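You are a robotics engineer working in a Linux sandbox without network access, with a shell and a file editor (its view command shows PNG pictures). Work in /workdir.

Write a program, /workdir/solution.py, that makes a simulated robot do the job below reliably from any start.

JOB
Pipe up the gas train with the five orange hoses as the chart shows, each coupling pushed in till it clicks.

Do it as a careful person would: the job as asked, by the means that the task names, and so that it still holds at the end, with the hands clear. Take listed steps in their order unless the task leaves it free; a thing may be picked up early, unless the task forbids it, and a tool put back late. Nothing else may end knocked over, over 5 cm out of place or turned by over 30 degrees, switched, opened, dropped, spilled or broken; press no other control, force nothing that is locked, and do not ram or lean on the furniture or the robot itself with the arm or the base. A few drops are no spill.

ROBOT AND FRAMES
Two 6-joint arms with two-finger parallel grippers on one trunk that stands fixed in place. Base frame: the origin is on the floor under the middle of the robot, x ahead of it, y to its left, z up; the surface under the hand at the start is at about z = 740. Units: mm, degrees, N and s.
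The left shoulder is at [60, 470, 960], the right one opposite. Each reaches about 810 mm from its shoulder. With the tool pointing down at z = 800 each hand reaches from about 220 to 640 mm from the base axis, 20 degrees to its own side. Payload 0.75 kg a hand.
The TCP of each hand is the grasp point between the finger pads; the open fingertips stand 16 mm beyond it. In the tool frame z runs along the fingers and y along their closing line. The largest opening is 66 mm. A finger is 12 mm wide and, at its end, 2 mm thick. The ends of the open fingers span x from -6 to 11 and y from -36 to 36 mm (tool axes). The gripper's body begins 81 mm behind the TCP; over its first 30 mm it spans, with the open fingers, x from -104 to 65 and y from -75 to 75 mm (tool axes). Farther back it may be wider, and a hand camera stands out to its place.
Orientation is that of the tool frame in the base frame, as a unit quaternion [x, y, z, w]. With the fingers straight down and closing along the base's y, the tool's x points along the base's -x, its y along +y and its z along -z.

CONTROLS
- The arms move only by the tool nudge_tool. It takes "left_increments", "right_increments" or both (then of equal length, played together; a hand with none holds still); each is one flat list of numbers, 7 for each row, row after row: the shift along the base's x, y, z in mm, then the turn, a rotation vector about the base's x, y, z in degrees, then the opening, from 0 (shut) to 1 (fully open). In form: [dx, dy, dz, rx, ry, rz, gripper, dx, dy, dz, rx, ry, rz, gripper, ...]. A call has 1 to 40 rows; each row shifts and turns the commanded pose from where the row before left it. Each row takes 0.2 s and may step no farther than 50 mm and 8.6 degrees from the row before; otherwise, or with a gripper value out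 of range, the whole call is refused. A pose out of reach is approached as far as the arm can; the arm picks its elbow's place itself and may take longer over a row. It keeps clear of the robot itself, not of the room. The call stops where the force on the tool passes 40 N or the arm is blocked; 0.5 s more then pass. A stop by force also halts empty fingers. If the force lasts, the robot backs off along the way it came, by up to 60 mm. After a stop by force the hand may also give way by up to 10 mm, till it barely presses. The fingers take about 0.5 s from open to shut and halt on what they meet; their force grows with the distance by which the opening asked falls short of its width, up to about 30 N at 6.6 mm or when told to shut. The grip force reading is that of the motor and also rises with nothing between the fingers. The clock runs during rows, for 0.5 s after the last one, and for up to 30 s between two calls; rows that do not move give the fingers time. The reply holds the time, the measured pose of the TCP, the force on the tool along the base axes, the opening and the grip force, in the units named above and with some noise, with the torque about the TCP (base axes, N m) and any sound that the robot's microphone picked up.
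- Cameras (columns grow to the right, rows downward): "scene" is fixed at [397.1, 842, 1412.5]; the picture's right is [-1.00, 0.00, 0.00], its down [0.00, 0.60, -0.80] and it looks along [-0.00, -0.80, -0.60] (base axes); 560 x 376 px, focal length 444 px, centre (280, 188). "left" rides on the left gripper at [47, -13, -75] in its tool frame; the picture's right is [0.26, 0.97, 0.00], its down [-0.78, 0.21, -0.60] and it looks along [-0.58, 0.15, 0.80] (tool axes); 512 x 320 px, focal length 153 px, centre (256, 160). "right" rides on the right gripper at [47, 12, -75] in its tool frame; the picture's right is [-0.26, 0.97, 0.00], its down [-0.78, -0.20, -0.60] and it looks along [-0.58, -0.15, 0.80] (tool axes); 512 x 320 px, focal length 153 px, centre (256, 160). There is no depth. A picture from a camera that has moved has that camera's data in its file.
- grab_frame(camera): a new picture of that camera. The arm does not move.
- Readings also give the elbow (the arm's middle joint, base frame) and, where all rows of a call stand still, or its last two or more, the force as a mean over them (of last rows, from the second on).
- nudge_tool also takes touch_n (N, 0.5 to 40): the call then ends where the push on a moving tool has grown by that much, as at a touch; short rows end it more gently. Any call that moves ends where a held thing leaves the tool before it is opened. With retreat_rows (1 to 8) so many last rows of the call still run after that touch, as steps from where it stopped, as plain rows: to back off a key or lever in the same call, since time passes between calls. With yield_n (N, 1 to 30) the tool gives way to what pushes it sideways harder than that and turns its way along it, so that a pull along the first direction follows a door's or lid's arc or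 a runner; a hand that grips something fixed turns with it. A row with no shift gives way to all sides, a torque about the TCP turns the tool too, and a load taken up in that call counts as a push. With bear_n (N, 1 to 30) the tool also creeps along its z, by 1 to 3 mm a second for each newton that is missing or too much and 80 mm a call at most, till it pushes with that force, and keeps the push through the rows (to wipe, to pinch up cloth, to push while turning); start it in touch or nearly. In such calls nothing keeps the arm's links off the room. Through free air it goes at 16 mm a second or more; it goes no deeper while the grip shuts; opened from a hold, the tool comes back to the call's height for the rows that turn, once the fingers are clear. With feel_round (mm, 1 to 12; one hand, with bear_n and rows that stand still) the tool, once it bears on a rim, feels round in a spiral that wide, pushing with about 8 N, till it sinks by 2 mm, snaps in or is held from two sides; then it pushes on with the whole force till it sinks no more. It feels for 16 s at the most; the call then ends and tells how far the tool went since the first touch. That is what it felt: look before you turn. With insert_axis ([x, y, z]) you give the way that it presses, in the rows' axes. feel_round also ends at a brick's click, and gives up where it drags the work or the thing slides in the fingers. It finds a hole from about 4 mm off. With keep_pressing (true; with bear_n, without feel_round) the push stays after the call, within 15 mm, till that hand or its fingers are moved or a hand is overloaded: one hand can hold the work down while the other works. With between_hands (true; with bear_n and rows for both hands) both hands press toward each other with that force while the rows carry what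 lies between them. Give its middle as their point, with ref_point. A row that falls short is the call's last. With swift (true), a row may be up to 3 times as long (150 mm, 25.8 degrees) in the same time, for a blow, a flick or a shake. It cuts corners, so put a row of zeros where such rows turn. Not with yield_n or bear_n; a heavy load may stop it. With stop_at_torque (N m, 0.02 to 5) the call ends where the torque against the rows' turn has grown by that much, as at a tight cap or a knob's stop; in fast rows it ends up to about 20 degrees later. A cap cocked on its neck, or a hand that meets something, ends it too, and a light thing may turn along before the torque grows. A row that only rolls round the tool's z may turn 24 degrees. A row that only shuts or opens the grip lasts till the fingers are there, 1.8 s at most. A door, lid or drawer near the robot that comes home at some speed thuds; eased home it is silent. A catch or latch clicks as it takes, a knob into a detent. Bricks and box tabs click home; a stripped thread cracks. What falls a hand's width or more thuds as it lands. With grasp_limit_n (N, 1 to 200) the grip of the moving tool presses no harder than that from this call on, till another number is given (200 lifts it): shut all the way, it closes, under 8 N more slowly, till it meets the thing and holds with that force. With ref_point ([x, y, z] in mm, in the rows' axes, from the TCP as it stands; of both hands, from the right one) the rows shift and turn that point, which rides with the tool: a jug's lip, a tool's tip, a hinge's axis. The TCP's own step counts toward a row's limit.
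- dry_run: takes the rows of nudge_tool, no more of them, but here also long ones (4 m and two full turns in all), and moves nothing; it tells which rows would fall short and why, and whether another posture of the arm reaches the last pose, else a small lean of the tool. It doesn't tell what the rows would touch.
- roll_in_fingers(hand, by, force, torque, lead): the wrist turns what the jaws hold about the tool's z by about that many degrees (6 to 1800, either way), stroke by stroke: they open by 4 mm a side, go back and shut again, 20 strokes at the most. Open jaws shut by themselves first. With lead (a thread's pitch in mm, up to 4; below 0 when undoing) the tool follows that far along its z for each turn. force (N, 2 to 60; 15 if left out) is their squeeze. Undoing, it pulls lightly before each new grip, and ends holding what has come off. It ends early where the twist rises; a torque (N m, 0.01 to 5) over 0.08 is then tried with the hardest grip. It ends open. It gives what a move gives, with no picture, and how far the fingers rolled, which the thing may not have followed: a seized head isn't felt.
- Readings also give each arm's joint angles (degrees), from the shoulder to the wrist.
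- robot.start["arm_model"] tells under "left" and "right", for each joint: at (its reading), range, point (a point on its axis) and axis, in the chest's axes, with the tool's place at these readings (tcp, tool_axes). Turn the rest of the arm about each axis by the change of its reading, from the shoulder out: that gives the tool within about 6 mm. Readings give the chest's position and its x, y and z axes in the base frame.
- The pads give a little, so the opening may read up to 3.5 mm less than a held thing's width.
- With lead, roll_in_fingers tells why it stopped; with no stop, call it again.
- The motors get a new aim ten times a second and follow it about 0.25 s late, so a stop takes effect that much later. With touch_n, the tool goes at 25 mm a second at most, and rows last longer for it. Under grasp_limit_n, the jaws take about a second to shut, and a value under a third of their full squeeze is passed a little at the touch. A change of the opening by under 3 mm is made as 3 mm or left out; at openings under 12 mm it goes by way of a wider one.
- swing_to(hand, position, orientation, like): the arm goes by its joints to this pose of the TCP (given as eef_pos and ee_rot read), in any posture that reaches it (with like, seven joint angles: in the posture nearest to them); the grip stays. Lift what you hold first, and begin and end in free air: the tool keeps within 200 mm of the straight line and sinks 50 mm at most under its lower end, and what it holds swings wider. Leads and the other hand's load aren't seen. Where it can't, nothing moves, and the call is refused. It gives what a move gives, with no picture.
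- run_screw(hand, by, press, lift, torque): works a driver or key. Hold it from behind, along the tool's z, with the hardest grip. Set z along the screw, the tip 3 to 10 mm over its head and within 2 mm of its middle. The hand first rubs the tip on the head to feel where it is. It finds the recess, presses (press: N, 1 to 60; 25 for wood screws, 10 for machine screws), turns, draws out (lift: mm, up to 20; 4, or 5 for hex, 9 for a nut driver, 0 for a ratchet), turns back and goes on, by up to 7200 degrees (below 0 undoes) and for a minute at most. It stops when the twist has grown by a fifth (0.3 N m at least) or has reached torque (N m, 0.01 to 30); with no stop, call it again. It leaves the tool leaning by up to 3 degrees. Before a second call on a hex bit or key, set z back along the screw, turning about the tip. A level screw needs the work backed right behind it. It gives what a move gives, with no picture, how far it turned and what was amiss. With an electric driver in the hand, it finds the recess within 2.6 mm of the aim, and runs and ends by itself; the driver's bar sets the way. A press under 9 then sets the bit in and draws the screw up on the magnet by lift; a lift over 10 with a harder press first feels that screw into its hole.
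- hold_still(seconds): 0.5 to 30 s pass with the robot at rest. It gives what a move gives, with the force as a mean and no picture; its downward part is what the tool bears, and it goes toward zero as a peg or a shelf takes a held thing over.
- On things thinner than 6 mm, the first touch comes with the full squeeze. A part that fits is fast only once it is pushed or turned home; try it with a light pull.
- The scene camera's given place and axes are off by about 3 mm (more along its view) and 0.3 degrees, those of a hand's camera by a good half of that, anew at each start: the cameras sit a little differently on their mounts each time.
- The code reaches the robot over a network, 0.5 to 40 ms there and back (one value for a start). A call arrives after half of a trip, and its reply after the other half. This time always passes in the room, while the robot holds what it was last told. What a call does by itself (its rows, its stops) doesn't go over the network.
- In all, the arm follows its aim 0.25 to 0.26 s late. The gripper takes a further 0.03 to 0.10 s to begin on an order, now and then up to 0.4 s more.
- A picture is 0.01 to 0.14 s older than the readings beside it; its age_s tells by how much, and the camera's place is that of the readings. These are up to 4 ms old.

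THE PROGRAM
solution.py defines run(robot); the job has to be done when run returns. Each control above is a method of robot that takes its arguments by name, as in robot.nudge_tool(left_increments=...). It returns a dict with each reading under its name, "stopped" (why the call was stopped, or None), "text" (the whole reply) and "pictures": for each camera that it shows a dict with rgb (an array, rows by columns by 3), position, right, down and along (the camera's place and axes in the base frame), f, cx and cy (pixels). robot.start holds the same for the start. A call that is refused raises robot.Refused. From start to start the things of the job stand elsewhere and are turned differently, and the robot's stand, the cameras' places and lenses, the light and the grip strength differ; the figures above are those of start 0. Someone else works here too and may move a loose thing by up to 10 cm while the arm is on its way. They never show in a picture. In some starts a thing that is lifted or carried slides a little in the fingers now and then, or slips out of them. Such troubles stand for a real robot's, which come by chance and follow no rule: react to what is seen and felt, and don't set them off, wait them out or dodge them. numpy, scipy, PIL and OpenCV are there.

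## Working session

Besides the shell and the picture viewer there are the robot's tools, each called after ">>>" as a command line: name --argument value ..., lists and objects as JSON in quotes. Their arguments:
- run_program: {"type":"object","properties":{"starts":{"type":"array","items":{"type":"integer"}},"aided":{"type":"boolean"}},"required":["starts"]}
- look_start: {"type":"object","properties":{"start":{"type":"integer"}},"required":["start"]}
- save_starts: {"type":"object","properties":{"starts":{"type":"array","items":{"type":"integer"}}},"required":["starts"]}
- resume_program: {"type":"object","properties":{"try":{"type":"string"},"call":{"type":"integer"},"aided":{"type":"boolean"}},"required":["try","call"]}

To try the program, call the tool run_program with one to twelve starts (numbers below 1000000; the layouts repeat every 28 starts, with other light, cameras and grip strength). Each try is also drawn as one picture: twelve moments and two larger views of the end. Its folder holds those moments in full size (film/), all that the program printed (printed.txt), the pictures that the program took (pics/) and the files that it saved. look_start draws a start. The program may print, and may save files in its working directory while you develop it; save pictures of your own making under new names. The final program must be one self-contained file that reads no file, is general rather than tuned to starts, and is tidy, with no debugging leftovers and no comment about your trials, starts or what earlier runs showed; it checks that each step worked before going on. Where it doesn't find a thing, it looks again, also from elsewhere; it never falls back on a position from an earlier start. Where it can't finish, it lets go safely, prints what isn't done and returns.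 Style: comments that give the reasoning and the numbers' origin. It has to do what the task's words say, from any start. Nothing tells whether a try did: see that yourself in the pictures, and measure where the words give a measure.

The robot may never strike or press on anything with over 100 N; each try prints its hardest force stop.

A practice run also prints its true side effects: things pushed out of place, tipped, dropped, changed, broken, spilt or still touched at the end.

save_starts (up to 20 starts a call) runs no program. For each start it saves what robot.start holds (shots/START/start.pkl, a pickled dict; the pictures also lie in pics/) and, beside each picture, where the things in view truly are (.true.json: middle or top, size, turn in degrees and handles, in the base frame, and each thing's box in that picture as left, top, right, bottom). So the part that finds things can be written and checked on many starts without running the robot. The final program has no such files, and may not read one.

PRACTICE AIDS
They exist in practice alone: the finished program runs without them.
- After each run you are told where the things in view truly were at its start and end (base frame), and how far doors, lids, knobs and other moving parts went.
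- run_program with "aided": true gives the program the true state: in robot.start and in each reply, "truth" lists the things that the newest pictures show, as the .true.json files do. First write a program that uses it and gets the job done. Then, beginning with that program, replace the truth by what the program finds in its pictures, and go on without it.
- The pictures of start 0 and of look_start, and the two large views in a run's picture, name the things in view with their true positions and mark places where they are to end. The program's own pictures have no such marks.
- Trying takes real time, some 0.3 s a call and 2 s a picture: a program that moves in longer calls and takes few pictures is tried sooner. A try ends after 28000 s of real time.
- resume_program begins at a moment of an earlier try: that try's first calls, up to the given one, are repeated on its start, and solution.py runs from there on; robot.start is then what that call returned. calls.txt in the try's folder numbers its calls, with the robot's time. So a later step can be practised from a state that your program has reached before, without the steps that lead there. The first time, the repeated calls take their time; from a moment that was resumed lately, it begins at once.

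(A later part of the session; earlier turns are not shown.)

```bash
cd /workdir && cat src/h_job.py src/d_arm.py
```

```text
# ---------------------------------------------------------------- the job

PAIRS = [("NITROGEN OUT", "TRAP IN"), ("TRAP OUT", "WASHER IN"), ("WASHER OUT", "DRYER IN"),
         ("DRYER OUT", "FLASK IN"), ("FLASK OUT", "BUBBLER IN")]


class Job(Fitter):
    """Decides what comes next. A hose is finished before another is begun, so that there is never
    a doubt which loose coupling belongs to it."""

    def __init__(self, robot):
        super().__init__(robot)
        self.failed_at = []  # where couplings lay when a move with them went wrong
        self.setbacks = 0

    def on_bench(self, points):
        """Where a loose coupling can be: not on the stand, the chart or a socket."""
        x, y, z = np.moveaxis(self.room.local(points), -1, 0)
        seated = (abs(x) < 55) & (z > SOCKET_TOP - 45)
        return (points[..., 0] > PLATFORM_EDGE) & (x < CHART_GAP) & (abs(y) < 620) & (z < 960) & ~seated

    def survey(self, again):
        """Views of the table from above, two by each hand; from other places if it is not the first try."""
        views, shift = [], self.room.random.uniform(-50, 50, 3) * [.6, 1, .6] * again
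        for side in sorted(self.arms, key=lambda side: side != self.arm.side):
            s = OUTWARD[side]
            views += self.looks_from([([330, s * 170, 1050] + shift, 0, 0), ([370, s * 200, 1040] + shift, 0, 18)], [side])
        return views

    def first_end(self, pairs):
        """Find the loose hoses and choose the move that begins the next one."""
        views = self.survey(self.setbacks > 0)
        hoses = find_hoses(views, self.on_bench)
        for hose in hoses:
            for c in hose.ends:
                c.trouble = awkwardness(c, hose, hoses, views) + 2 * sum(norm(c.centre - at) < 20 for at in self.failed_at)
        print("found", [(round(h.quality, 2), [(c.centre.round().tolist(), round(c.score, 2), round(float(c.trouble), 1)) for c in h.ends]) for h in hoses]) #D
        move = Planner(self.room, self.setbacks).begin(hoses, pairs)
        if move.grasp is None:
            raise Trouble("no loose coupling is seen within reach")
        return move

    def free_end(self, anchor, port):
        """Follow the hose that hangs from anchor to its loose end, and choose how to take that."""
        room, top = self.room, self.room.port(anchor)
        middle = room.hose[len(room.hose) // 2] if len(room.hose) else top
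        x, y, t = top[0], middle[1], np.sign(middle[1] - top[1] + .1)
        shift = room.random.uniform(-40, 40, 3) * (self.setbacks > 0)
        views = []
        for stations in ([([x - 230, y - t * 150, 960], t * 40, 40), ([x - 240, y, 1040], 0, 38), ([x - 230, y + t * 100, 1000], -t * 25, 40)],
                         [([x - 170, y + t * 220, 1060], -t * 50, 25), ([x - 130, y, 1130], 0, 10), ([x - 170, y - t * 260, 1060], t * 50, 25)]):
            views += self.looks_from([(place + shift, azimuth, pitch) for place, azimuth, pitch in stations]) + [self.scene()]
            room.hose, guess, quality = trace(views, Coupling(top + UP * NUT_HALF, -UP), hanging=True)
            print("traced q %.2f" % quality, len(views), guess.centre, guess.axis, "dist %.0f az %.0f" % (norm((guess.centre - top)[:2]), azimuth_of(guess.centre - top) / DEG)) #D
            note("traced", curve=room.hose, count=len(views), top=top) #D
            near = self.close_up(guess.centre)
            end = confirmed(guess, near)
            self.truth("end", end or guess) #D
            # A free end stands on its tip. One that lies flat is held down by other hoses, or is one of theirs.
            if end is not None and (end.axis[2] < -.5 or self.setbacks >= 3):
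                break
            views, end = views + near, None
        planner = Planner(room, self.setbacks)
        move = Move() if end is None else planner.last_move(end, anchor, port)
        if move.grasp is None and quality > .65:
            move = planner.draw_out(anchor, port)
        if move.grasp is None:
            raise Trouble("the hose's loose end is not seen within reach")
        return move

    def left_in(self, port):
        """Look for a coupling that has stayed in this port. If it is upright it only needs a push;
        if it is askew, this returns the move that takes it and sets it in afresh."""
        top = self.room.port(port)
        c = surest(find_couplings(self.close_up(top + UP * 18), lambda points: norm(points - top - UP * 25, axis=-1) < 22))
        self.doubted = None
        print("left in", port, c and (c.centre - top, c.axis, c.score)) #D
        if c is None or norm((c.tip - top)[:2]) > 12:
            return None
        move = Planner(self.room, self.setbacks).move(c, port)
        if c.axis[2] > -np.cos(10 * DEG) and move.grasp is not None:
            return move
        self.room.plugged.add(port)
        return None

    def step(self, pairs):
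        """Plug in one more coupling, or bring one to where that can be done."""
        room = self.room
        begun = [sorted(pair, key=lambda port: port not in room.plugged) for pair in pairs if room.plugged & set(pair)]
        anchor, port = begun[0] if begun else (None, None)
        if self.doubted:
            move = self.left_in(self.doubted)
            if move is None:
                return
        elif begun:
            move = self.free_end(anchor, port)
        else:
            room.hose = room.hose[:0]
            move = self.first_end(pairs)
        print("MOVE", move.port, "bare" * move.bare, move.grasp.side, "cost %.1f" % move.cost, move.coupling.centre, move.coupling.axis, move.trail and round(move.trail / DEG), move.grasp.q / DEG) #D
        self.failed_at.append(move.coupling.centre)
        if move.port is None:
            self.relay(move)
            self.setbacks += 1  # so that a hose is not passed to and fro for ever
            if anchor:
                room.hose = hanging(room.port(anchor), azimuth_of(forward(move.rest.side, move.rest.q)[0] - room.port(anchor)))[0]
        else:
            self.plug(move, anchor)
            self.setbacks = 0
            if move.trail is not None:
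                room.hose = hanging(room.port(move.port), move.trail)[0]
        self.failed_at.pop()

    def inspect(self):
        """Look along the rack; a coupling that does not show flush is no longer taken to be home."""
        origin, axes = self.calibration.rack()
        views = self.looks_from([(origin + axes @ [-150, y, 915], -np.sign(origin[1] + y) * 10, 60)
                                 for y in np.array([260, 130, 0, -130, -260]) * OUTWARD[self.arm.side]])
        for port in PORTS:
            top = self.room.port(port)
            near = sorted((view for view in views if view.pinned and view.sees(top + UP * 30)), key=lambda view: norm(view.eye - top))
            gap = standing(near[:2], top) if near else None
            print("INSPECT", port, gap) #D
            if gap is None or gap > 3:
                self.home.discard(port)

    def pipe_up(self):
        self.calibrate()
        inspected = False
        while self.setbacks < 8:
            pairs = [pair for pair in PAIRS if not self.room.plugged >= set(pair)]
            try:
                if self.room.plugged - self.home:
                    self.seat(min(self.room.plugged - self.home))
                elif pairs:
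                    self.step(pairs)
                    inspected = False
                elif inspected:
                    return
                else:
                    self.inspect()
                    inspected = True
            except (Trouble, self.robot.Refused) as trouble:
                print("Looking again:", trouble)
                self.setbacks += 1
                self.put_down()


def run(robot):
    job = Job(robot)
    for task in (job.pipe_up, job.park):
        try:
            task()
        except (Trouble, robot.Refused) as trouble:
            print("Stopped:", trouble)
    for port in PORTS:
        if port not in job.home:
            print("Not done:", port)


# ---------------------------------------------------------------- arm control

# The joints' servo stiffness in N m per radian, from pressing on a fixed thing.
STIFFNESS = np.array([100., 150., 160., 25., 60., 10.])
# How far an aim has to lead a joint: against the load (per N m), and against friction, which
# has a fixed part and one that grows with the load. Fitted to the readings of free moves.
SAG = np.array([0, .145, .15, 1., .5, 0]) * DEG
FRICTION = np.array([.2, .05, 0, .17, .15, .25]) * DEG
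LOAD_FRICTION = np.array([0, .09, .11, 0, 0, 0]) * DEG
OPENING = 66.
STRAIGHT = 8 * DEG  # with the wrist straighter than this, the robot may lose track of rows


def loads(side, q):
    """The torque of the arm's weight on each joint in N m, taking the links as four point masses."""
    elbow, wrist, _, tool, axes = chain(side, q)
    pivots = np.array([SHOULDER[side], SHOULDER[side], elbow, wrist, wrist, wrist])
    masses = [(.8, (SHOULDER[side] + elbow) / 2, 2), (.7, (elbow + wrist) / 2, 3), (.3, wrist, 4),
              (.75, wrist + tool[:, 2] * 80, 6)]
    return sum(9.8e-3 * kg * (np.cross(UP, at - pivots) * axes).sum(1) * (np.arange(6) < joints)
               for kg, at, joints in masses)


class Arm:
    """One arm, steered in joint space. q is in true angles; read and aim are in the motors' angles."""

    def __init__(self, robot, side, calibration):
        self.robot, self.side, self.calibration, self.grip = robot, side, calibration, 1.
        self.learnt = {1: np.zeros(6), -1: np.zeros(6)}  # further lead needed, by the way a joint moves
        self.heard, self.descending = "", np.zeros(6)
        self.take(robot.start)
        self.aim = self.read.copy()

    @property
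    def q(self):
        return self.read + self.calibration.offsets(self.side)

    @property
    def clicked(self):
        return "snap" in self.heard or "click" in self.heard

    def pose(self):
        return forward(self.side, self.q)

    def at(self, point):
        """Where a point given in tool axes is."""
        tcp, tool = self.pose()
        return tcp + tool @ point

    def take(self, reply):
        """Keep a reply's readings. The pose is read more finely than the joint angles."""
        side, self.stopped = self.side, reply.get("stopped")
        q = np.array(reply[side + "_joint angles"])[[0, 1, 3, 4, 5, 6]] * DEG * JOINT_SIGN[side]
        tool = Rotation.from_quat(reply[side + "_ee_rot"]).as_matrix()
        self.read = follow(side, q, np.array(reply[side + "_eef_pos"]), tool, 30.)
        self.width, self.squeeze = reply[side + "_grip_width"], reply[side + "_finger_force"]
        self.force = np.array(reply.get(side + "_mean force", reply[side + "_ft_force"]))
        self.heard += " ".join(row for row in reply.get("text", "").splitlines() if row.startswith("heard"))

    def swing(self, aim):
        """Go to an aim by the robot's own joint move. This also makes the commanded pose known exactly."""
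        tcp, tool = forward(self.side, aim)
        like = np.insert(aim * JOINT_SIGN[self.side] / DEG, 2, 0)
        self.take(self.robot.swing_to(hand=self.side, position=tcp.tolist(), like=like.tolist(),
                                      orientation=Rotation.from_matrix(tool).as_quat().tolist()))
        self.aim = self.read.copy() if self.stopped else aim
        return not self.stopped

    def send(self, aims, grip=None, rest=1, pace=35., lag=30., **options):
        """Play joint aims as rows of at most pace mm, then rest. False if the call was stopped, or
        if the hand ends more than lag mm off: rows that the arm cannot follow end a call silently."""
        self.grip = self.grip if grip is None else grip
        corners = np.array([self.aim, *aims])
        dense = np.vstack([corners[:1]] + [np.linspace(a, b, 3 + int(abs(b - a).max() / DEG))[1:]
                                           for a, b in zip(corners, corners[1:])])
        tcp, tool = forward(self.side, dense)
        effort = np.max([norm(np.diff(tcp, axis=0), axis=1) / pace, abs(np.diff(dense, axis=0)).max(1) / (9 * DEG),
                         norm(turn_of(tool[1:] @ tool[:-1].transpose(0, 2, 1)), axis=1) / (7 * DEG)], 0)
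        effort = np.r_[0, np.cumsum(effort + 1e-6)]
        marks = np.r_[np.linspace(0, effort[-1], int(effort[-1]) + 2), [effort[-1]] * rest]
        steps = np.stack([np.interp(marks, effort, joint) for joint in dense.T], 1)
        tcp, tool = forward(self.side, steps)
        rows = np.c_[np.diff(tcp, axis=0), turn_of(tool[1:] @ tool[:-1].transpose(0, 2, 1)) / DEG,
                     np.full(len(steps) - 1, self.grip)]
        for first in range(0, len(rows), 40):
            part = rows[first:first + 40]
            reply = self.robot.nudge_tool(**{self.side + "_increments": part.ravel().tolist()}, **options)
            self.take(reply)
            self.aim = steps[first + len(part)]
            (due, due_tool), (at, at_tool) = forward(self.side, self.aim - self.lead(self.read, 0)), forward(self.side, self.read)
            if self.stopped or "now the measured" in reply["text"] or norm(due - at) + 100 * norm(turn_of(due_tool @ at_tool.T)) > lag:
                print("STOP", self.side, self.stopped, [r for r in reply["text"].splitlines() if "stop" in r], due - at) #D
                stopped, self.aim = self.stopped, self.read.copy()
                self.swing(self.read + self.lead(self.read, 0))  # the commanded pose is no longer known
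                self.stopped = stopped
                return False
        return True

    def fingers(self, grip):
        """Open or shut, and give the fingers time."""
        return self.send([self.aim], grip, rest=3)

    def lead(self, read, way):
        """How far the aims must be ahead for joints that move in these ways (1, -1, or 0 at rest)."""
        torque = loads(self.side, read)
        return (-SAG * torque + way * (FRICTION + LOAD_FRICTION * abs(torque))
                + (1 + way) / 2 * self.learnt[1] + (1 - way) / 2 * self.learnt[-1])

    def go(self, path, learn=.6, **options):
        """Follow a joint path, leading each joint by its lag, and learn the lags from the result."""
        kept, way, last, turned = self.aim - self.read, np.zeros(6), self.read, self.read
        aims = []
        for q in path - self.calibration.offsets(self.side):
            now = np.where(abs(q - last) * LEVER > .15, np.sign(q - last), 0)
            turned = np.where((now != 0) & (now != way), last, turned)
            way, last = np.where(now != 0, now, way), np.where(now != 0, q, last)
            aims.append(last + np.where(way != 0, self.lead(last, way), kept))
        while aims:
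            bend = np.array([self.aim, *aims])[:, 4]
            straight = (np.minimum(bend[1:], bend[:-1]) < STRAIGHT) & (np.maximum(bend[1:], bend[:-1]) > -STRAIGHT)
            count = min(np.argmax(np.r_[straight != straight[0], True]), 5 if straight[0] else len(aims))
            if not (self.swing(aims[count - 1]) if straight[0] else self.send(aims[:count], **options)):
                return False
            aims = aims[count:]
        if straight[0] and not self.send([self.aim], **options):
            return False
        moved = (self.read - turned) * way * LEVER > .25
        for s, learnt in self.learnt.items():
            learnt += learn * (way == s) * np.where(moved, last - self.read, s * .15 * DEG)
            np.clip(learnt, -.8 * DEG, .8 * DEG, out=learnt)
        return True

    def move(self, goal, tool=None, point=np.zeros(3), within=None, **options):
        """Take a point of the tool straight to the goal; with within, correct till it is that near."""
        tool, miss = self.pose()[1] if tool is None else tool, np.inf
        for _ in range(4 if within else 1):
            learnt = {way: lead.copy() for way, lead in self.learnt.items()}
            if not self.go(line(self.side, self.q, goal, tool, point), **options):
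                return False
            miss, before = norm(self.at(point) - goal), miss
            if miss > max(before - .3, 3):  # something is in the way, which teaches nothing about the joints
                self.learnt = learnt
                break
            if within and miss < within:
                break
        return True

    def poise(self, goal, tool, point):
        """Bring a point to the goal from above, each joint arriving the way it turns in a descent.
        Friction then holds them all back alike, so that this repeats well and lower() goes straight."""
        for _ in range(3):
            q, above = [follow(self.side, self.q, goal + UP * rise, tool, 3., point) for rise in (0, 4)]
            back = np.sign(above - q + .02 * DEG) * .25 * DEG  # the waist stands still, so it may go either way
            if not self.go(np.array([above + back, q]), learn=.9, pace=8.):
                return False
            if norm((self.at(point) - goal)[:2]) < .5:
                break
        self.descending = self.aim - self.read
        return True

    def lower(self, goal, tool, point, push=0., **options):
        """After poise(): aim a point at the goal, and so far past it that the soft joints push down."""
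        q = follow(self.side, self.q, goal, tool, 3., point)
        torque = jacobian(self.side, q, goal)[2] * -push / 1000
        aim = q - self.calibration.offsets(self.side) + self.descending + torque / STIFFNESS
        return self.send([aim], **{"pace": 4., "rest": 2, "lag": np.inf, **options})
```

```bash
cd /workdir && cat src/c_find.py
```

```text
# ---------------------------------------------------------------- finding couplings

class CouplingModel:
    """The edges of nut, stem and sleeve. The nut has flats toward its y axis."""
    PLAIN, SLEEVE, BEVEL, REAR = range(4)
    FAINT = .08  # in the hand's shadow the nut is nearly as grey as the table

    def outline(self, eye, coarse):
        edges, toward = Outline(), level(eye)
        side, distance = np.cross(UP, toward), norm(eye[:2])
        shade = 6.5 * eye[2] / max(distance, 1)  # how much of stem or sleeve the nut hides
        for s in (1, -1):
            out = s * side + toward * 4 / distance
            along = np.linspace(1.5, TIP - NUT_HALF - 2.5, 6)
            edges.add(out * STEM_RADIUS + np.outer(NUT_HALF + along, UP), UP, out, self.PLAIN, along > -shade)
            along = np.linspace(.12, .88, 5) * SLEEVE_LENGTH
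            radii = np.interp(along, [0, SLEEVE_LENGTH], SLEEVE_RADII)
            edges.add(np.outer(radii, out) - np.outer(NUT_HALF + along, UP), UP, out, self.SLEEVE, along > shade)
        angles = np.linspace(-.6, .6, 5)
        rim = np.outer(np.cos(angles), toward) * np.sign(TIP - eye[2]) + np.outer(np.sin(angles), side)
        edges.add(rim * (STEM_RADIUS - .7) + UP * TIP, np.cross(UP, rim), UP, self.PLAIN)
        corners = np.array([heading(k * 60 * DEG) for k in range(6)]) * NUT_CORNER
        middles = (corners + np.roll(corners, -1, 0)) / 2
        facing = ((eye - middles) * middles).sum(1) > .06 * norm(eye) * NUT_FLAT
        for k in range(6):
            inner = facing[k] and facing[k - 1]
            edges.add(corners[k] + np.outer(np.linspace(-.8, .8, 5) * NUT_HALF, UP), UP, unit(corners[k]),
                      self.PLAIN, (facing[k] or facing[k - 1]) and not (inner and coarse))
            flat = unit(corners[(k + 1) % 6] - corners[k])
            points = middles[k] + np.outer([-2.3, 0, 2.3], flat)
            free = abs(points @ side) > SLEEVE_RADII[0] + .5
            edges.add(points + UP * NUT_HALF, flat, UP, self.PLAIN, facing[k] | free & (eye[2] > NUT_HALF))
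            edges.add(points - UP * (NUT_HALF - NUT_BEVEL), flat, -UP, self.BEVEL, facing[k] and not coarse)
            edges.add(points * (1 - NUT_BEVEL / NUT_FLAT) - UP * NUT_HALF, flat, -UP, self.REAR,
                      free & ~facing[k] if eye[2] < -NUT_HALF else facing[k])
        return edges.arrays()

    def likely(self, view, kinds, line, brightening):
        """The nut's rear bevel catches the light. Taking one of its edges for the other would
        misjudge the nut's length, and so its distance, by 2 per cent."""
        orange = sample(view.orange, line)
        inside, outside, kinds = orange[:, :-8], orange[:, 8:], kinds[:, None]
        return np.select([kinds == self.SLEEVE, kinds == self.BEVEL, kinds == self.REAR],
                         [inside * (1 - outside), brightening > 0, brightening < 0], 1 - inside)


class Coupling:
    """A coupling's place: the nut's centre, and its frame, whose z is the way the stem points."""

    def __init__(self, centre, axis, flat=UP):
        across = unit(np.cross(flat + [1e-3, 2e-3, 0], axis))
        self.centre, self.frame = centre, np.c_[across, np.cross(axis, across), axis]
        self.score, self.trouble = 0., 0.  # how surely it is seen, and how awkwardly it lies

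    @property
    def tip(self):
        return self.centre + self.axis * TIP

    @property
    def axis(self):
        return self.frame[:, 2]

    @property
    def lying(self):
        return self.centre[2] < TABLE + 22 and abs(self.axis[2]) < .35

    def moved(self, origin, axes):
        """The same coupling, given in a frame that has this origin and these axes."""
        return Coupling(origin + axes @ self.centre, axes @ self.axis, axes @ self.frame[:, 1])

    def within(self, origin, axes):
        return self.moved(-origin @ axes, axes.T)

    def fit(self, views, shift, spin, reach=4, axes=np.eye(3)):
        """A copy refined by the edges in the views; its score is the share of edges found. shift and
        spin (degrees) are the doubts in its place and turn: one number, or one for each of the axes."""
        prior = np.zeros((6, 6))
        prior[:3, :3] = axes * np.square(shift) @ axes.T
        prior[3:, 3:] = axes * np.square(spin) @ axes.T * DEG**2 + np.outer(self.axis, self.axis) * (6 * DEG)**2
        schedule = [step for step in [(9, 4.5), (6, 2.5), (4, 1.5), (3, .8), (2, .5), (2, .5)] if step[0] <= reach]
        x, _, kinds, found = fit_edges(views, CouplingModel(), self.centre, self.frame, self.centre, prior, schedule)
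        found = found[kinds != CouplingModel.BEVEL]  # it shows only from close by
        fitted = Coupling(self.centre + x[:3], *(turn(x[3:]) @ self.frame).T[:0:-1])
        fitted.score = found.mean() if len(found) else 0.
        return fitted

    def fit_any_roll(self, *how):
        """The same where it is not known which way the nut's flats face."""
        return surest(Coupling(self.centre, self.axis, turn(self.axis * roll * DEG) @ self.frame[:, 1]).fit(*how)
                      for roll in (0, 15, 30, 45))

    def laid(self):
        """Flat on the table, if it seems nearly so: the table tells better than a picture."""
        if abs(self.centre[2] - TABLE - NUT_FLAT) > 4 or abs(self.axis[2]) > .2:
            return self
        return Coupling(self.centre * [1, 1, 0] + UP * (TABLE + NUT_FLAT), level(self.axis))


def surest(couplings):
    return max(couplings, key=lambda c: c.score, default=None)


# Probes around the place where the hose enters the nut: mm toward the tip, and across.
PROBES = np.array([[-3, 0], [-8, 0], [-14, 0], [-21, 0],  # hose
                   [4, 3], [4, -3], [11, 3], [11, -3], [18, 3], [18, -3],  # nut
                   [4, 13], [4, -13], [16, 13], [16, -13], [28, 7], [28, -7], [-7, 10], [-7, -10]], np.float32)


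def end_score(view, pixels, along, across):
    """How much the picture looks like a hose ending in a nut, from 0 to 1. along and across are
    the pixel steps of a millimetre. The hose's own red tells how bright white is just there."""
    probes = pixels[..., None, :] + PROBES[:, :1] * along[..., None, :] + PROBES[:, 1:] * across[..., None, :]
    orange, pale = sample(view.orange, probes), sample(view.pale, probes)
    white = sample(view.red, probes[..., :4, :]).mean(-1) + .02
    nut, around = pale[..., 4:10].mean(-1) / white, pale[..., 10:] / white[..., None]
    contrast = ramp(abs(nut[..., None] - around) - .14, .2).mean(-1)
    return (orange[..., :4].mean(-1)**2 * (1 - orange[..., 4:10].mean(-1))**3 * (1 - orange[..., 10:].mean(-1))**2
            * ramp(nut - .68, .55) * (.2 + .8 * contrast))


def coupling_score(views, centres, axes):
    """The views' joint support for couplings at these places; near views that see them side-on count most."""
    support, weights = 0, .3
    for view in views:
        rears, sight = centres - axes * NUT_HALF, unit(centres - view.eye)
        pixels, normal = view.project(rears), np.cross(axes, sight)
        along, across = view.project(rears + axes) - pixels, view.project(rears + unit(normal)) - pixels
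        weight = (view.sees(centres) & view.sees(rears - axes * 12)) * np.minimum(2 * norm(along, axis=-1), 1) * norm(normal, axis=-1)
        support, weights = support + weight * end_score(view, pixels, along, across), weights + weight
    return support / weights


def hose_ends(view):
    """Pixels and picture directions of all that looks like a hose's end."""
    solid = (view.orange > .5).astype(np.uint8)
    rim = cv2.morphologyEx(solid, cv2.MORPH_GRADIENT, np.ones((2, 2), np.uint8)) > 0
    bright = cv2.dilate(view.pale, np.ones((5, 5), np.uint8)) > .5 * cv2.dilate(view.red * solid, np.ones((3, 3), np.uint8))
    pixels = np.argwhere(rim & bright & (view.clear > 0))[:, ::-1].astype(np.float32)
    # The hose's width gives the scale; its direction is sought.
    radius = cv2.dilate(cv2.distanceTransform(solid, cv2.DIST_L2, 3), np.ones((9, 9), np.uint8))
    scale = np.maximum(sample(radius, pixels) - .3, 1.1)[:, None, None] / SLEEVE_RADII[1]
    ways = np.array([heading(a)[:2] for a in np.arange(24) * 15 * DEG], np.float32)
    scores = np.max([end_score(view, pixels[:, None], ways * scale * size, ways[:, ::-1] * [-1, 1] * scale)
                     for size in (.6, 1.)], 0) if len(pixels) else np.zeros((0, 1))
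    ends = []
    for k in np.argsort(-scores.max(1)):
        if scores[k].max() < .3 or len(ends) == 24:
            break
        way = ways[scores[k].argmax()]
        if all(norm(pixels[k] - p) > 12 * scale[k].item() or way @ w < 0 for p, w in ends):
            ends.append((pixels[k], way))
    return ends


def find_couplings(views, allowed):
    """Couplings in the region where allowed(points) holds, best first.

    A hose end in one picture leaves a distance and a slant open. Either it lies on the table, or
    the other views settle them; the edges decide between the two.
    """
    guesses, slants = [], np.linspace(-48, 48, 9)[:, None] * DEG
    for view in views:
        for pixel, way in hose_ends(view):
            ray = view.ray(pixel)
            sideways = unit(view.ray(pixel + way) - ray)
            rears = view.eye + np.outer(np.arange(70, 1500, 4), ray)
            rears = rears[allowed(rears) & (rears[:, 2] > TABLE + 12)]
            slanted = np.cos(slants) * sideways + np.sin(slants) * ray
            slanted = slanted[slanted[:, 2] < .2]  # a loose end does not point up
            options = [((rears[:, None] + slanted * NUT_HALF).reshape(-1, 3), np.tile(slanted, (len(rears), 1)), False)]
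            if ray[2] < -.2:
                rears = view.eye + np.outer((TABLE + NUT_FLAT + np.array([0, 4, 8, 12]) - view.eye[2]) / ray[2], ray)
                rears, flat = rears[allowed(rears)], unit(sideways - ray * sideways[2] / ray[2])
                options.append((rears + flat * NUT_HALF, np.tile(flat, (len(rears), 1)), True))
            for centres, axes, lying in options:
                if len(centres):
                    scores = coupling_score(views, centres, axes) - lying * .006 * (centres[:, 2] - TABLE - NUT_FLAT)
                    guesses.append((scores.max(), lying, Coupling(centres[scores.argmax()], axes[scores.argmax()])))
    found, tried = [], []
    for score, lying, c in sorted(guesses, key=lambda guess: -guess[0]):
        if score > .25 and not any(lying == other and norm(c.centre - at) < 6 for at, other in tried):
            tried.append((c.centre, lying))
            c = c.fit(views, (3, 3, 1.5), (4, 4, 12)) if lying else c.fit_any_roll(views, 3, 12)
            c.score = np.sqrt(coupling_score(views, c.centre, c.axis)) * ramp(c.score - .4, .5) * (1 if lying else .75)
            found.append(c)

    def echoes(c, other):
        """Whether c is the other again, or is in the air just where some picture shows the other."""
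        sights = [unit(other.centre - view.eye) for view in views if not c.lying]
        return min(norm(np.cross(c.centre - other.centre, sights), axis=1) if sights else [np.inf]) < 7 or norm(c.centre - other.centre) < 13

    kept = []
    for c in sorted(found, key=lambda c: -c.score):
        if c.score > .2 and not any(echoes(c, other) for other in kept):
            kept.append(c)
    return kept


def standing(views, top):
    """How high a nut stands over the socket at top, or None if the views show none there."""
    c = surest(Coupling(top + UP * (NUT_HALF + gap), -UP, heading(0)).fit_any_roll(views, (.7, .7, 2), 2) for gap in (0, 4, 8))
    sleeve = c.centre + np.outer(NUT_HALF + np.array([4, 7, 10]), UP)
    orange = np.max([sample(view.orange, view.project(sleeve)).mean() for view in views])
    print("   standing %.2f orange %.2f gap %.1f" % (c.score, orange, c.centre[2] - NUT_HALF - top[2])) #D
    return c.centre[2] - NUT_HALF - top[2] if c.score > .3 and orange > .4 else None


def refind(coupling, view, radius):
    """The coupling as a near view shows it, within radius of where it was thought to be, or None.
    One view says little about distance, so that stays near the old estimate, or the table's."""
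    normal = UP if coupling.lying else unit(coupling.centre - view.eye)
    side = unit(np.cross(normal, coupling.axis))
    ticks = np.arange(-radius, radius + .1, 2.)
    u, v, angle = [g.reshape(-1, 1) for g in np.meshgrid(ticks, ticks, np.arange(-30, 31, 10) * DEG)]
    centres, axes = coupling.centre + u * side + v * np.cross(side, normal), turn(angle * normal) @ coupling.axis
    scores = coupling_score([view], centres, axes) * np.exp(-(u**2 + v**2) / (2 * radius)**2 - angle**2 / 2)[:, 0]
    best = scores.argmax()
    moved = Coupling(centres[best], axes[best], coupling.frame[:, 1])
    guesses, tries, doubts = [(coupling, 3, 0), (moved, 8, .06)], [], np.c_[side, np.cross(normal, side), normal]
    if coupling.lying and moved.laid() is moved:  # it seems to rest on a hose, but may be on the table after all
        sight = moved.centre - view.eye
        guesses.append((Coupling(view.eye + sight * (TABLE + NUT_FLAT - view.eye[2]) / sight[2], level(moved.axis)), 8, .02))
    for c, spin, handicap in guesses:
        c = c.laid().fit_any_roll([view], (2.5, 2.5, 1 if c.laid() is not c else 2), (2, 2, spin), 6, doubts)
        support = coupling_score([view], c.centre, c.axis)
        c.score = (c.score + .5 * support - handicap) * (support > .08)
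        tries.append(c)
    best = surest(tries)
    print("   refind %.2f" % scores.max(), [round(c.score, 2) for c in tries], best.centre - coupling.centre, best.axis, coupling.axis) #D
    return best if best.score > .5 else None


def hose_gaps(view):
    """Each pixel's distance from a hose. Far off, a hose is two pixels wide and loses its colour,
    but it is still more orange than what lies around it."""
    light = np.log(cv2.GaussianBlur(view.image, (0, 0), .6) + 15)
    warmth = np.clip((light[..., :2] - light[..., 1:]) * [1.5, 1.2] * 60 + 128, 0, 255)
    around = np.dstack([cv2.medianBlur(warmth[..., k].astype(np.uint8), 15) for k in range(2)])
    thin = ((warmth - around).min(2) > 6.5) & (view.value > .15)
    return cv2.distanceTransform((~thin & (view.orange < .3)).astype(np.uint8), cv2.DIST_L2, 3)


def trace(views, coupling, hanging):
    """Follow a hose in the views from this coupling to its other one.

    A beam search lays smooth curves of the hose's length, 10 mm at a time, and keeps those that run
    on orange in most views. Returns the curve, the other coupling and how well the views bear them out.
    """
    step, beam, length = 10., 500, SPAN - 2 * NUT_HALF
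    gaps = [hose_gaps(view) for view in views]
    bends = np.array([[0., 0.]] + [heading(k * 2 * np.pi / count)[:2] * size
                                   for size, count in ((.12, 6), (.27, 10), (.5, 12)) for k in range(count)])

    def misfit(points):
        """0 on the hose and 1 well off it, over the views; what a view can't see counts half. On the
        table, where one view is enough to fix a place, such a view has little say."""
        seen = np.array([view.sees(points) for view in views])
        off = [sample(gap, view.project(points)) * view.depth(points) / view.focal / 5 for view, gap in zip(views, gaps)]
        return np.average(np.where(seen, np.minimum(off, 1), .5), 0, np.where(seen | hanging, 1, .15))

    def unlikely(points, ways, left):
        """A hanging hose comes down from among the finished ones; a loose one lies low and about straight."""
        if hanging:
            return np.maximum(points[..., 2] - SOCKET_TOP - .7 * left, 0) / 30
        return np.maximum(points[..., 2] - TABLE - 10, 0) / 60 + 6 * (1 - (ways * unit(points - coupling.centre)).sum(-1))

    ways, costs, best = np.array([-coupling.axis]), np.zeros(1), (np.inf,)
    curves = np.array([coupling.centre + np.outer([NUT_HALF, NUT_HALF + step], ways[0])])
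    for count in range(2, int((length + 30) / step)):
        side = unit(np.cross(ways, [.36, .48, .8]))
        onward = unit(ways[:, None] + bends[:, :1] * side[:, None] + bends[:, 1:] * np.cross(ways, side)[:, None])
        points = curves[:, -1:] + step * onward
        total = (costs[:, None] + misfit(points) + .9 * (bends**2).sum(1) + np.maximum(TABLE + 2 - points[..., 2], 0) / 3
                 + unlikely(points, onward, length - count * step))
        points, onward, total = points.reshape(-1, 3), onward.reshape(-1, 3), total.ravel()
        order = np.argsort(total)[:beam * 8]
        cells = np.c_[points[order] / 4, onward[order] * 4].round()  # alike curves would crowd out the rest
        order = order[np.sort(np.unique(cells, axis=0, return_index=True)[1])[:beam]]
        curves = np.concatenate([curves[order // len(bends)], points[order, None]], 1)
        ways, costs = onward[order], total[order]
        for past in (-3, 0, 3) if count * step > length - 20 else ():
            centres = curves[:, -1] + ways * (NUT_HALF + past)
            merit = costs / count - .4 * coupling_score(views, centres, ways) + .15 * ((count * step + past - length) / 20)**2
            k = merit.argmin()
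            best = min(best, (merit[k], curves[k], Coupling(centres[k], ways[k])), key=lambda b: b[0])
    return best[1], best[2].fit(views, 3, 8), 1 - misfit(best[1]).mean()


def stretch(curve, lengths):
    """Points of a curve, and its directions there, at these lengths along it."""
    marks = np.r_[0, np.cumsum(norm(np.diff(curve, axis=0), axis=1))]
    behind, points, ahead = [np.stack([np.interp(np.add(lengths, d), marks, x) for x in curve.T], -1) for d in (-8, 0, 8)]
    return points, unit(ahead - behind)


class Hose(NamedTuple):
    """A loose hose: its curve from tip to tip, the couplings found on it, and how surely it is seen."""
    curve: np.ndarray
    ends: list
    quality: float


def find_hoses(views, allowed):
    hoses = []
    for c in find_couplings(views, allowed):
        own = [hose for hose in hoses if len(hose.ends) == 1 and norm(hose.curve[-1] - c.tip) < 25]
        if own:
            own[0].ends.append(c)
        elif c.score > .3:
            curve, other, quality = trace(views, c, hanging=False)
            hoses.append(Hose(np.vstack([c.tip, curve[:-1], other.centre, other.tip]), [c], quality))
    return hoses


def dimming(view, curve, lengths):
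    """The share by which a hose's bright crest fades over these lengths along it, or None if that
    does not show. The crest is the way along the hose whose dimmest point is brightest."""
    bare = TIP + NUT_HALF + SLEEVE_LENGTH
    points, ways = stretch(curve, np.arange(max(lengths[0] - 12, bare), min(lengths[-1] + 12, bare + HOSE_LENGTH - 8)))
    if len(points) < 12:
        return .1  # only its nut is there, which either hides the other hose or does not
    if not view.sees(points).all():
        return None
    band = points[:, None] + np.arange(-6, 6.1, .4)[:, None] * unit(np.cross(ways, UP))[:, None]
    glow = sample(view.red - view.pale, view.project(band))
    crest = glow[0]
    for row in glow[1:]:
        crest = np.minimum(row, np.max([crest, np.r_[crest[1:], 0], np.r_[0, crest[:-1]]], 0))
    return 1 - crest.max() / max(min(glow[:4].max(), glow[-4:].max()), .01)


def crossing(views, hose, other):
    """Where two hoses meet and the chance that the first lies under the second; None if they don't.
    The lower one is dimmed there by the upper one's shadow, though only by some 5 per cent."""
    lengths = np.arange(0, SPAN + 2 * TIP, 2.)
    points, others = stretch(hose.curve, lengths)[0], stretch(other.curve, lengths)[0]
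    near = norm(points[:, None, :2] - others[:, :2], axis=2) < 8
    if not near.any():
        return None
    dims = [(dimming(view, hose.curve, lengths[near.any(1)]), dimming(view, other.curve, lengths[near.any(0)])) for view in views]
    lead = [own - others for own, others in dims if own is not None and others is not None]
    return points[near.any(1)].mean(0), .1 + .8 * ramp(np.mean(lead or [0]), .12)


def awkwardness(coupling, hose, hoses, views):
    """A cost for beginning with this coupling: for doubt, for things where the fingers would come
    down, and for hoses on top. These slide down the lifted one to its far end, swinging about their
    own end, and must not go over the table's edge. A hose that is near the edge comes first."""
    across = unit(np.cross(coupling.axis, UP))
    fingers = coupling.centre - UP * 2 + [a * coupling.axis + b * across for a in (-12, -4, 4) for b in (-17, -12, 12, 17)]
    shown = np.array([view.sees(fingers) for view in views])
    orange = (shown * [sample(view.orange, view.project(fingers)) for view in views]).sum(0) / (shown.sum(0) + .5)
    cost = (4 * orange.max() + 4 * (not coupling.lying) + 6 * max(.7 - coupling.score, 0) + 15 * max(.75 - hose.quality, 0)
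            - 3 * (hose.curve[:, 0].min() < TABLE_EDGE + 20))
    far = hose.curve[-1 if coupling is hose.ends[0] else 0]
    for other in (other for other in hoses if other is not hose and other.quality > .65):
        cost += 3 * any(norm(fingers - c.centre, axis=1).min() < 13 for c in other.ends)
        place, under = crossing(views, hose, other) or (far, 0)
        for pivot in other.curve[[0, -1]]:
            swung = pivot + unit(far - pivot) * SPAN
            cost += under * (2 + 10 * ramp(norm(pivot - place) - SPAN / 2, 150) * ramp(TABLE_EDGE + 20 - swung[0], 100))
    return cost


def confirmed(guess, views):
    """A coupling as near views bear it out, or None. In the hand's shadow its nut may be as grey as
    the table, so the edges count more than its whiteness."""
    if not views:
        return None
    c = guess.fit_any_roll(views, 3, 8, 6)
    print("   close", len(views), c.centre, c.axis, "%.2f %.2f" % (c.score, coupling_score(views, c.centre, c.axis))) #D
    return c if c.score + .5 * coupling_score(views, c.centre, c.axis) > .45 else None
```

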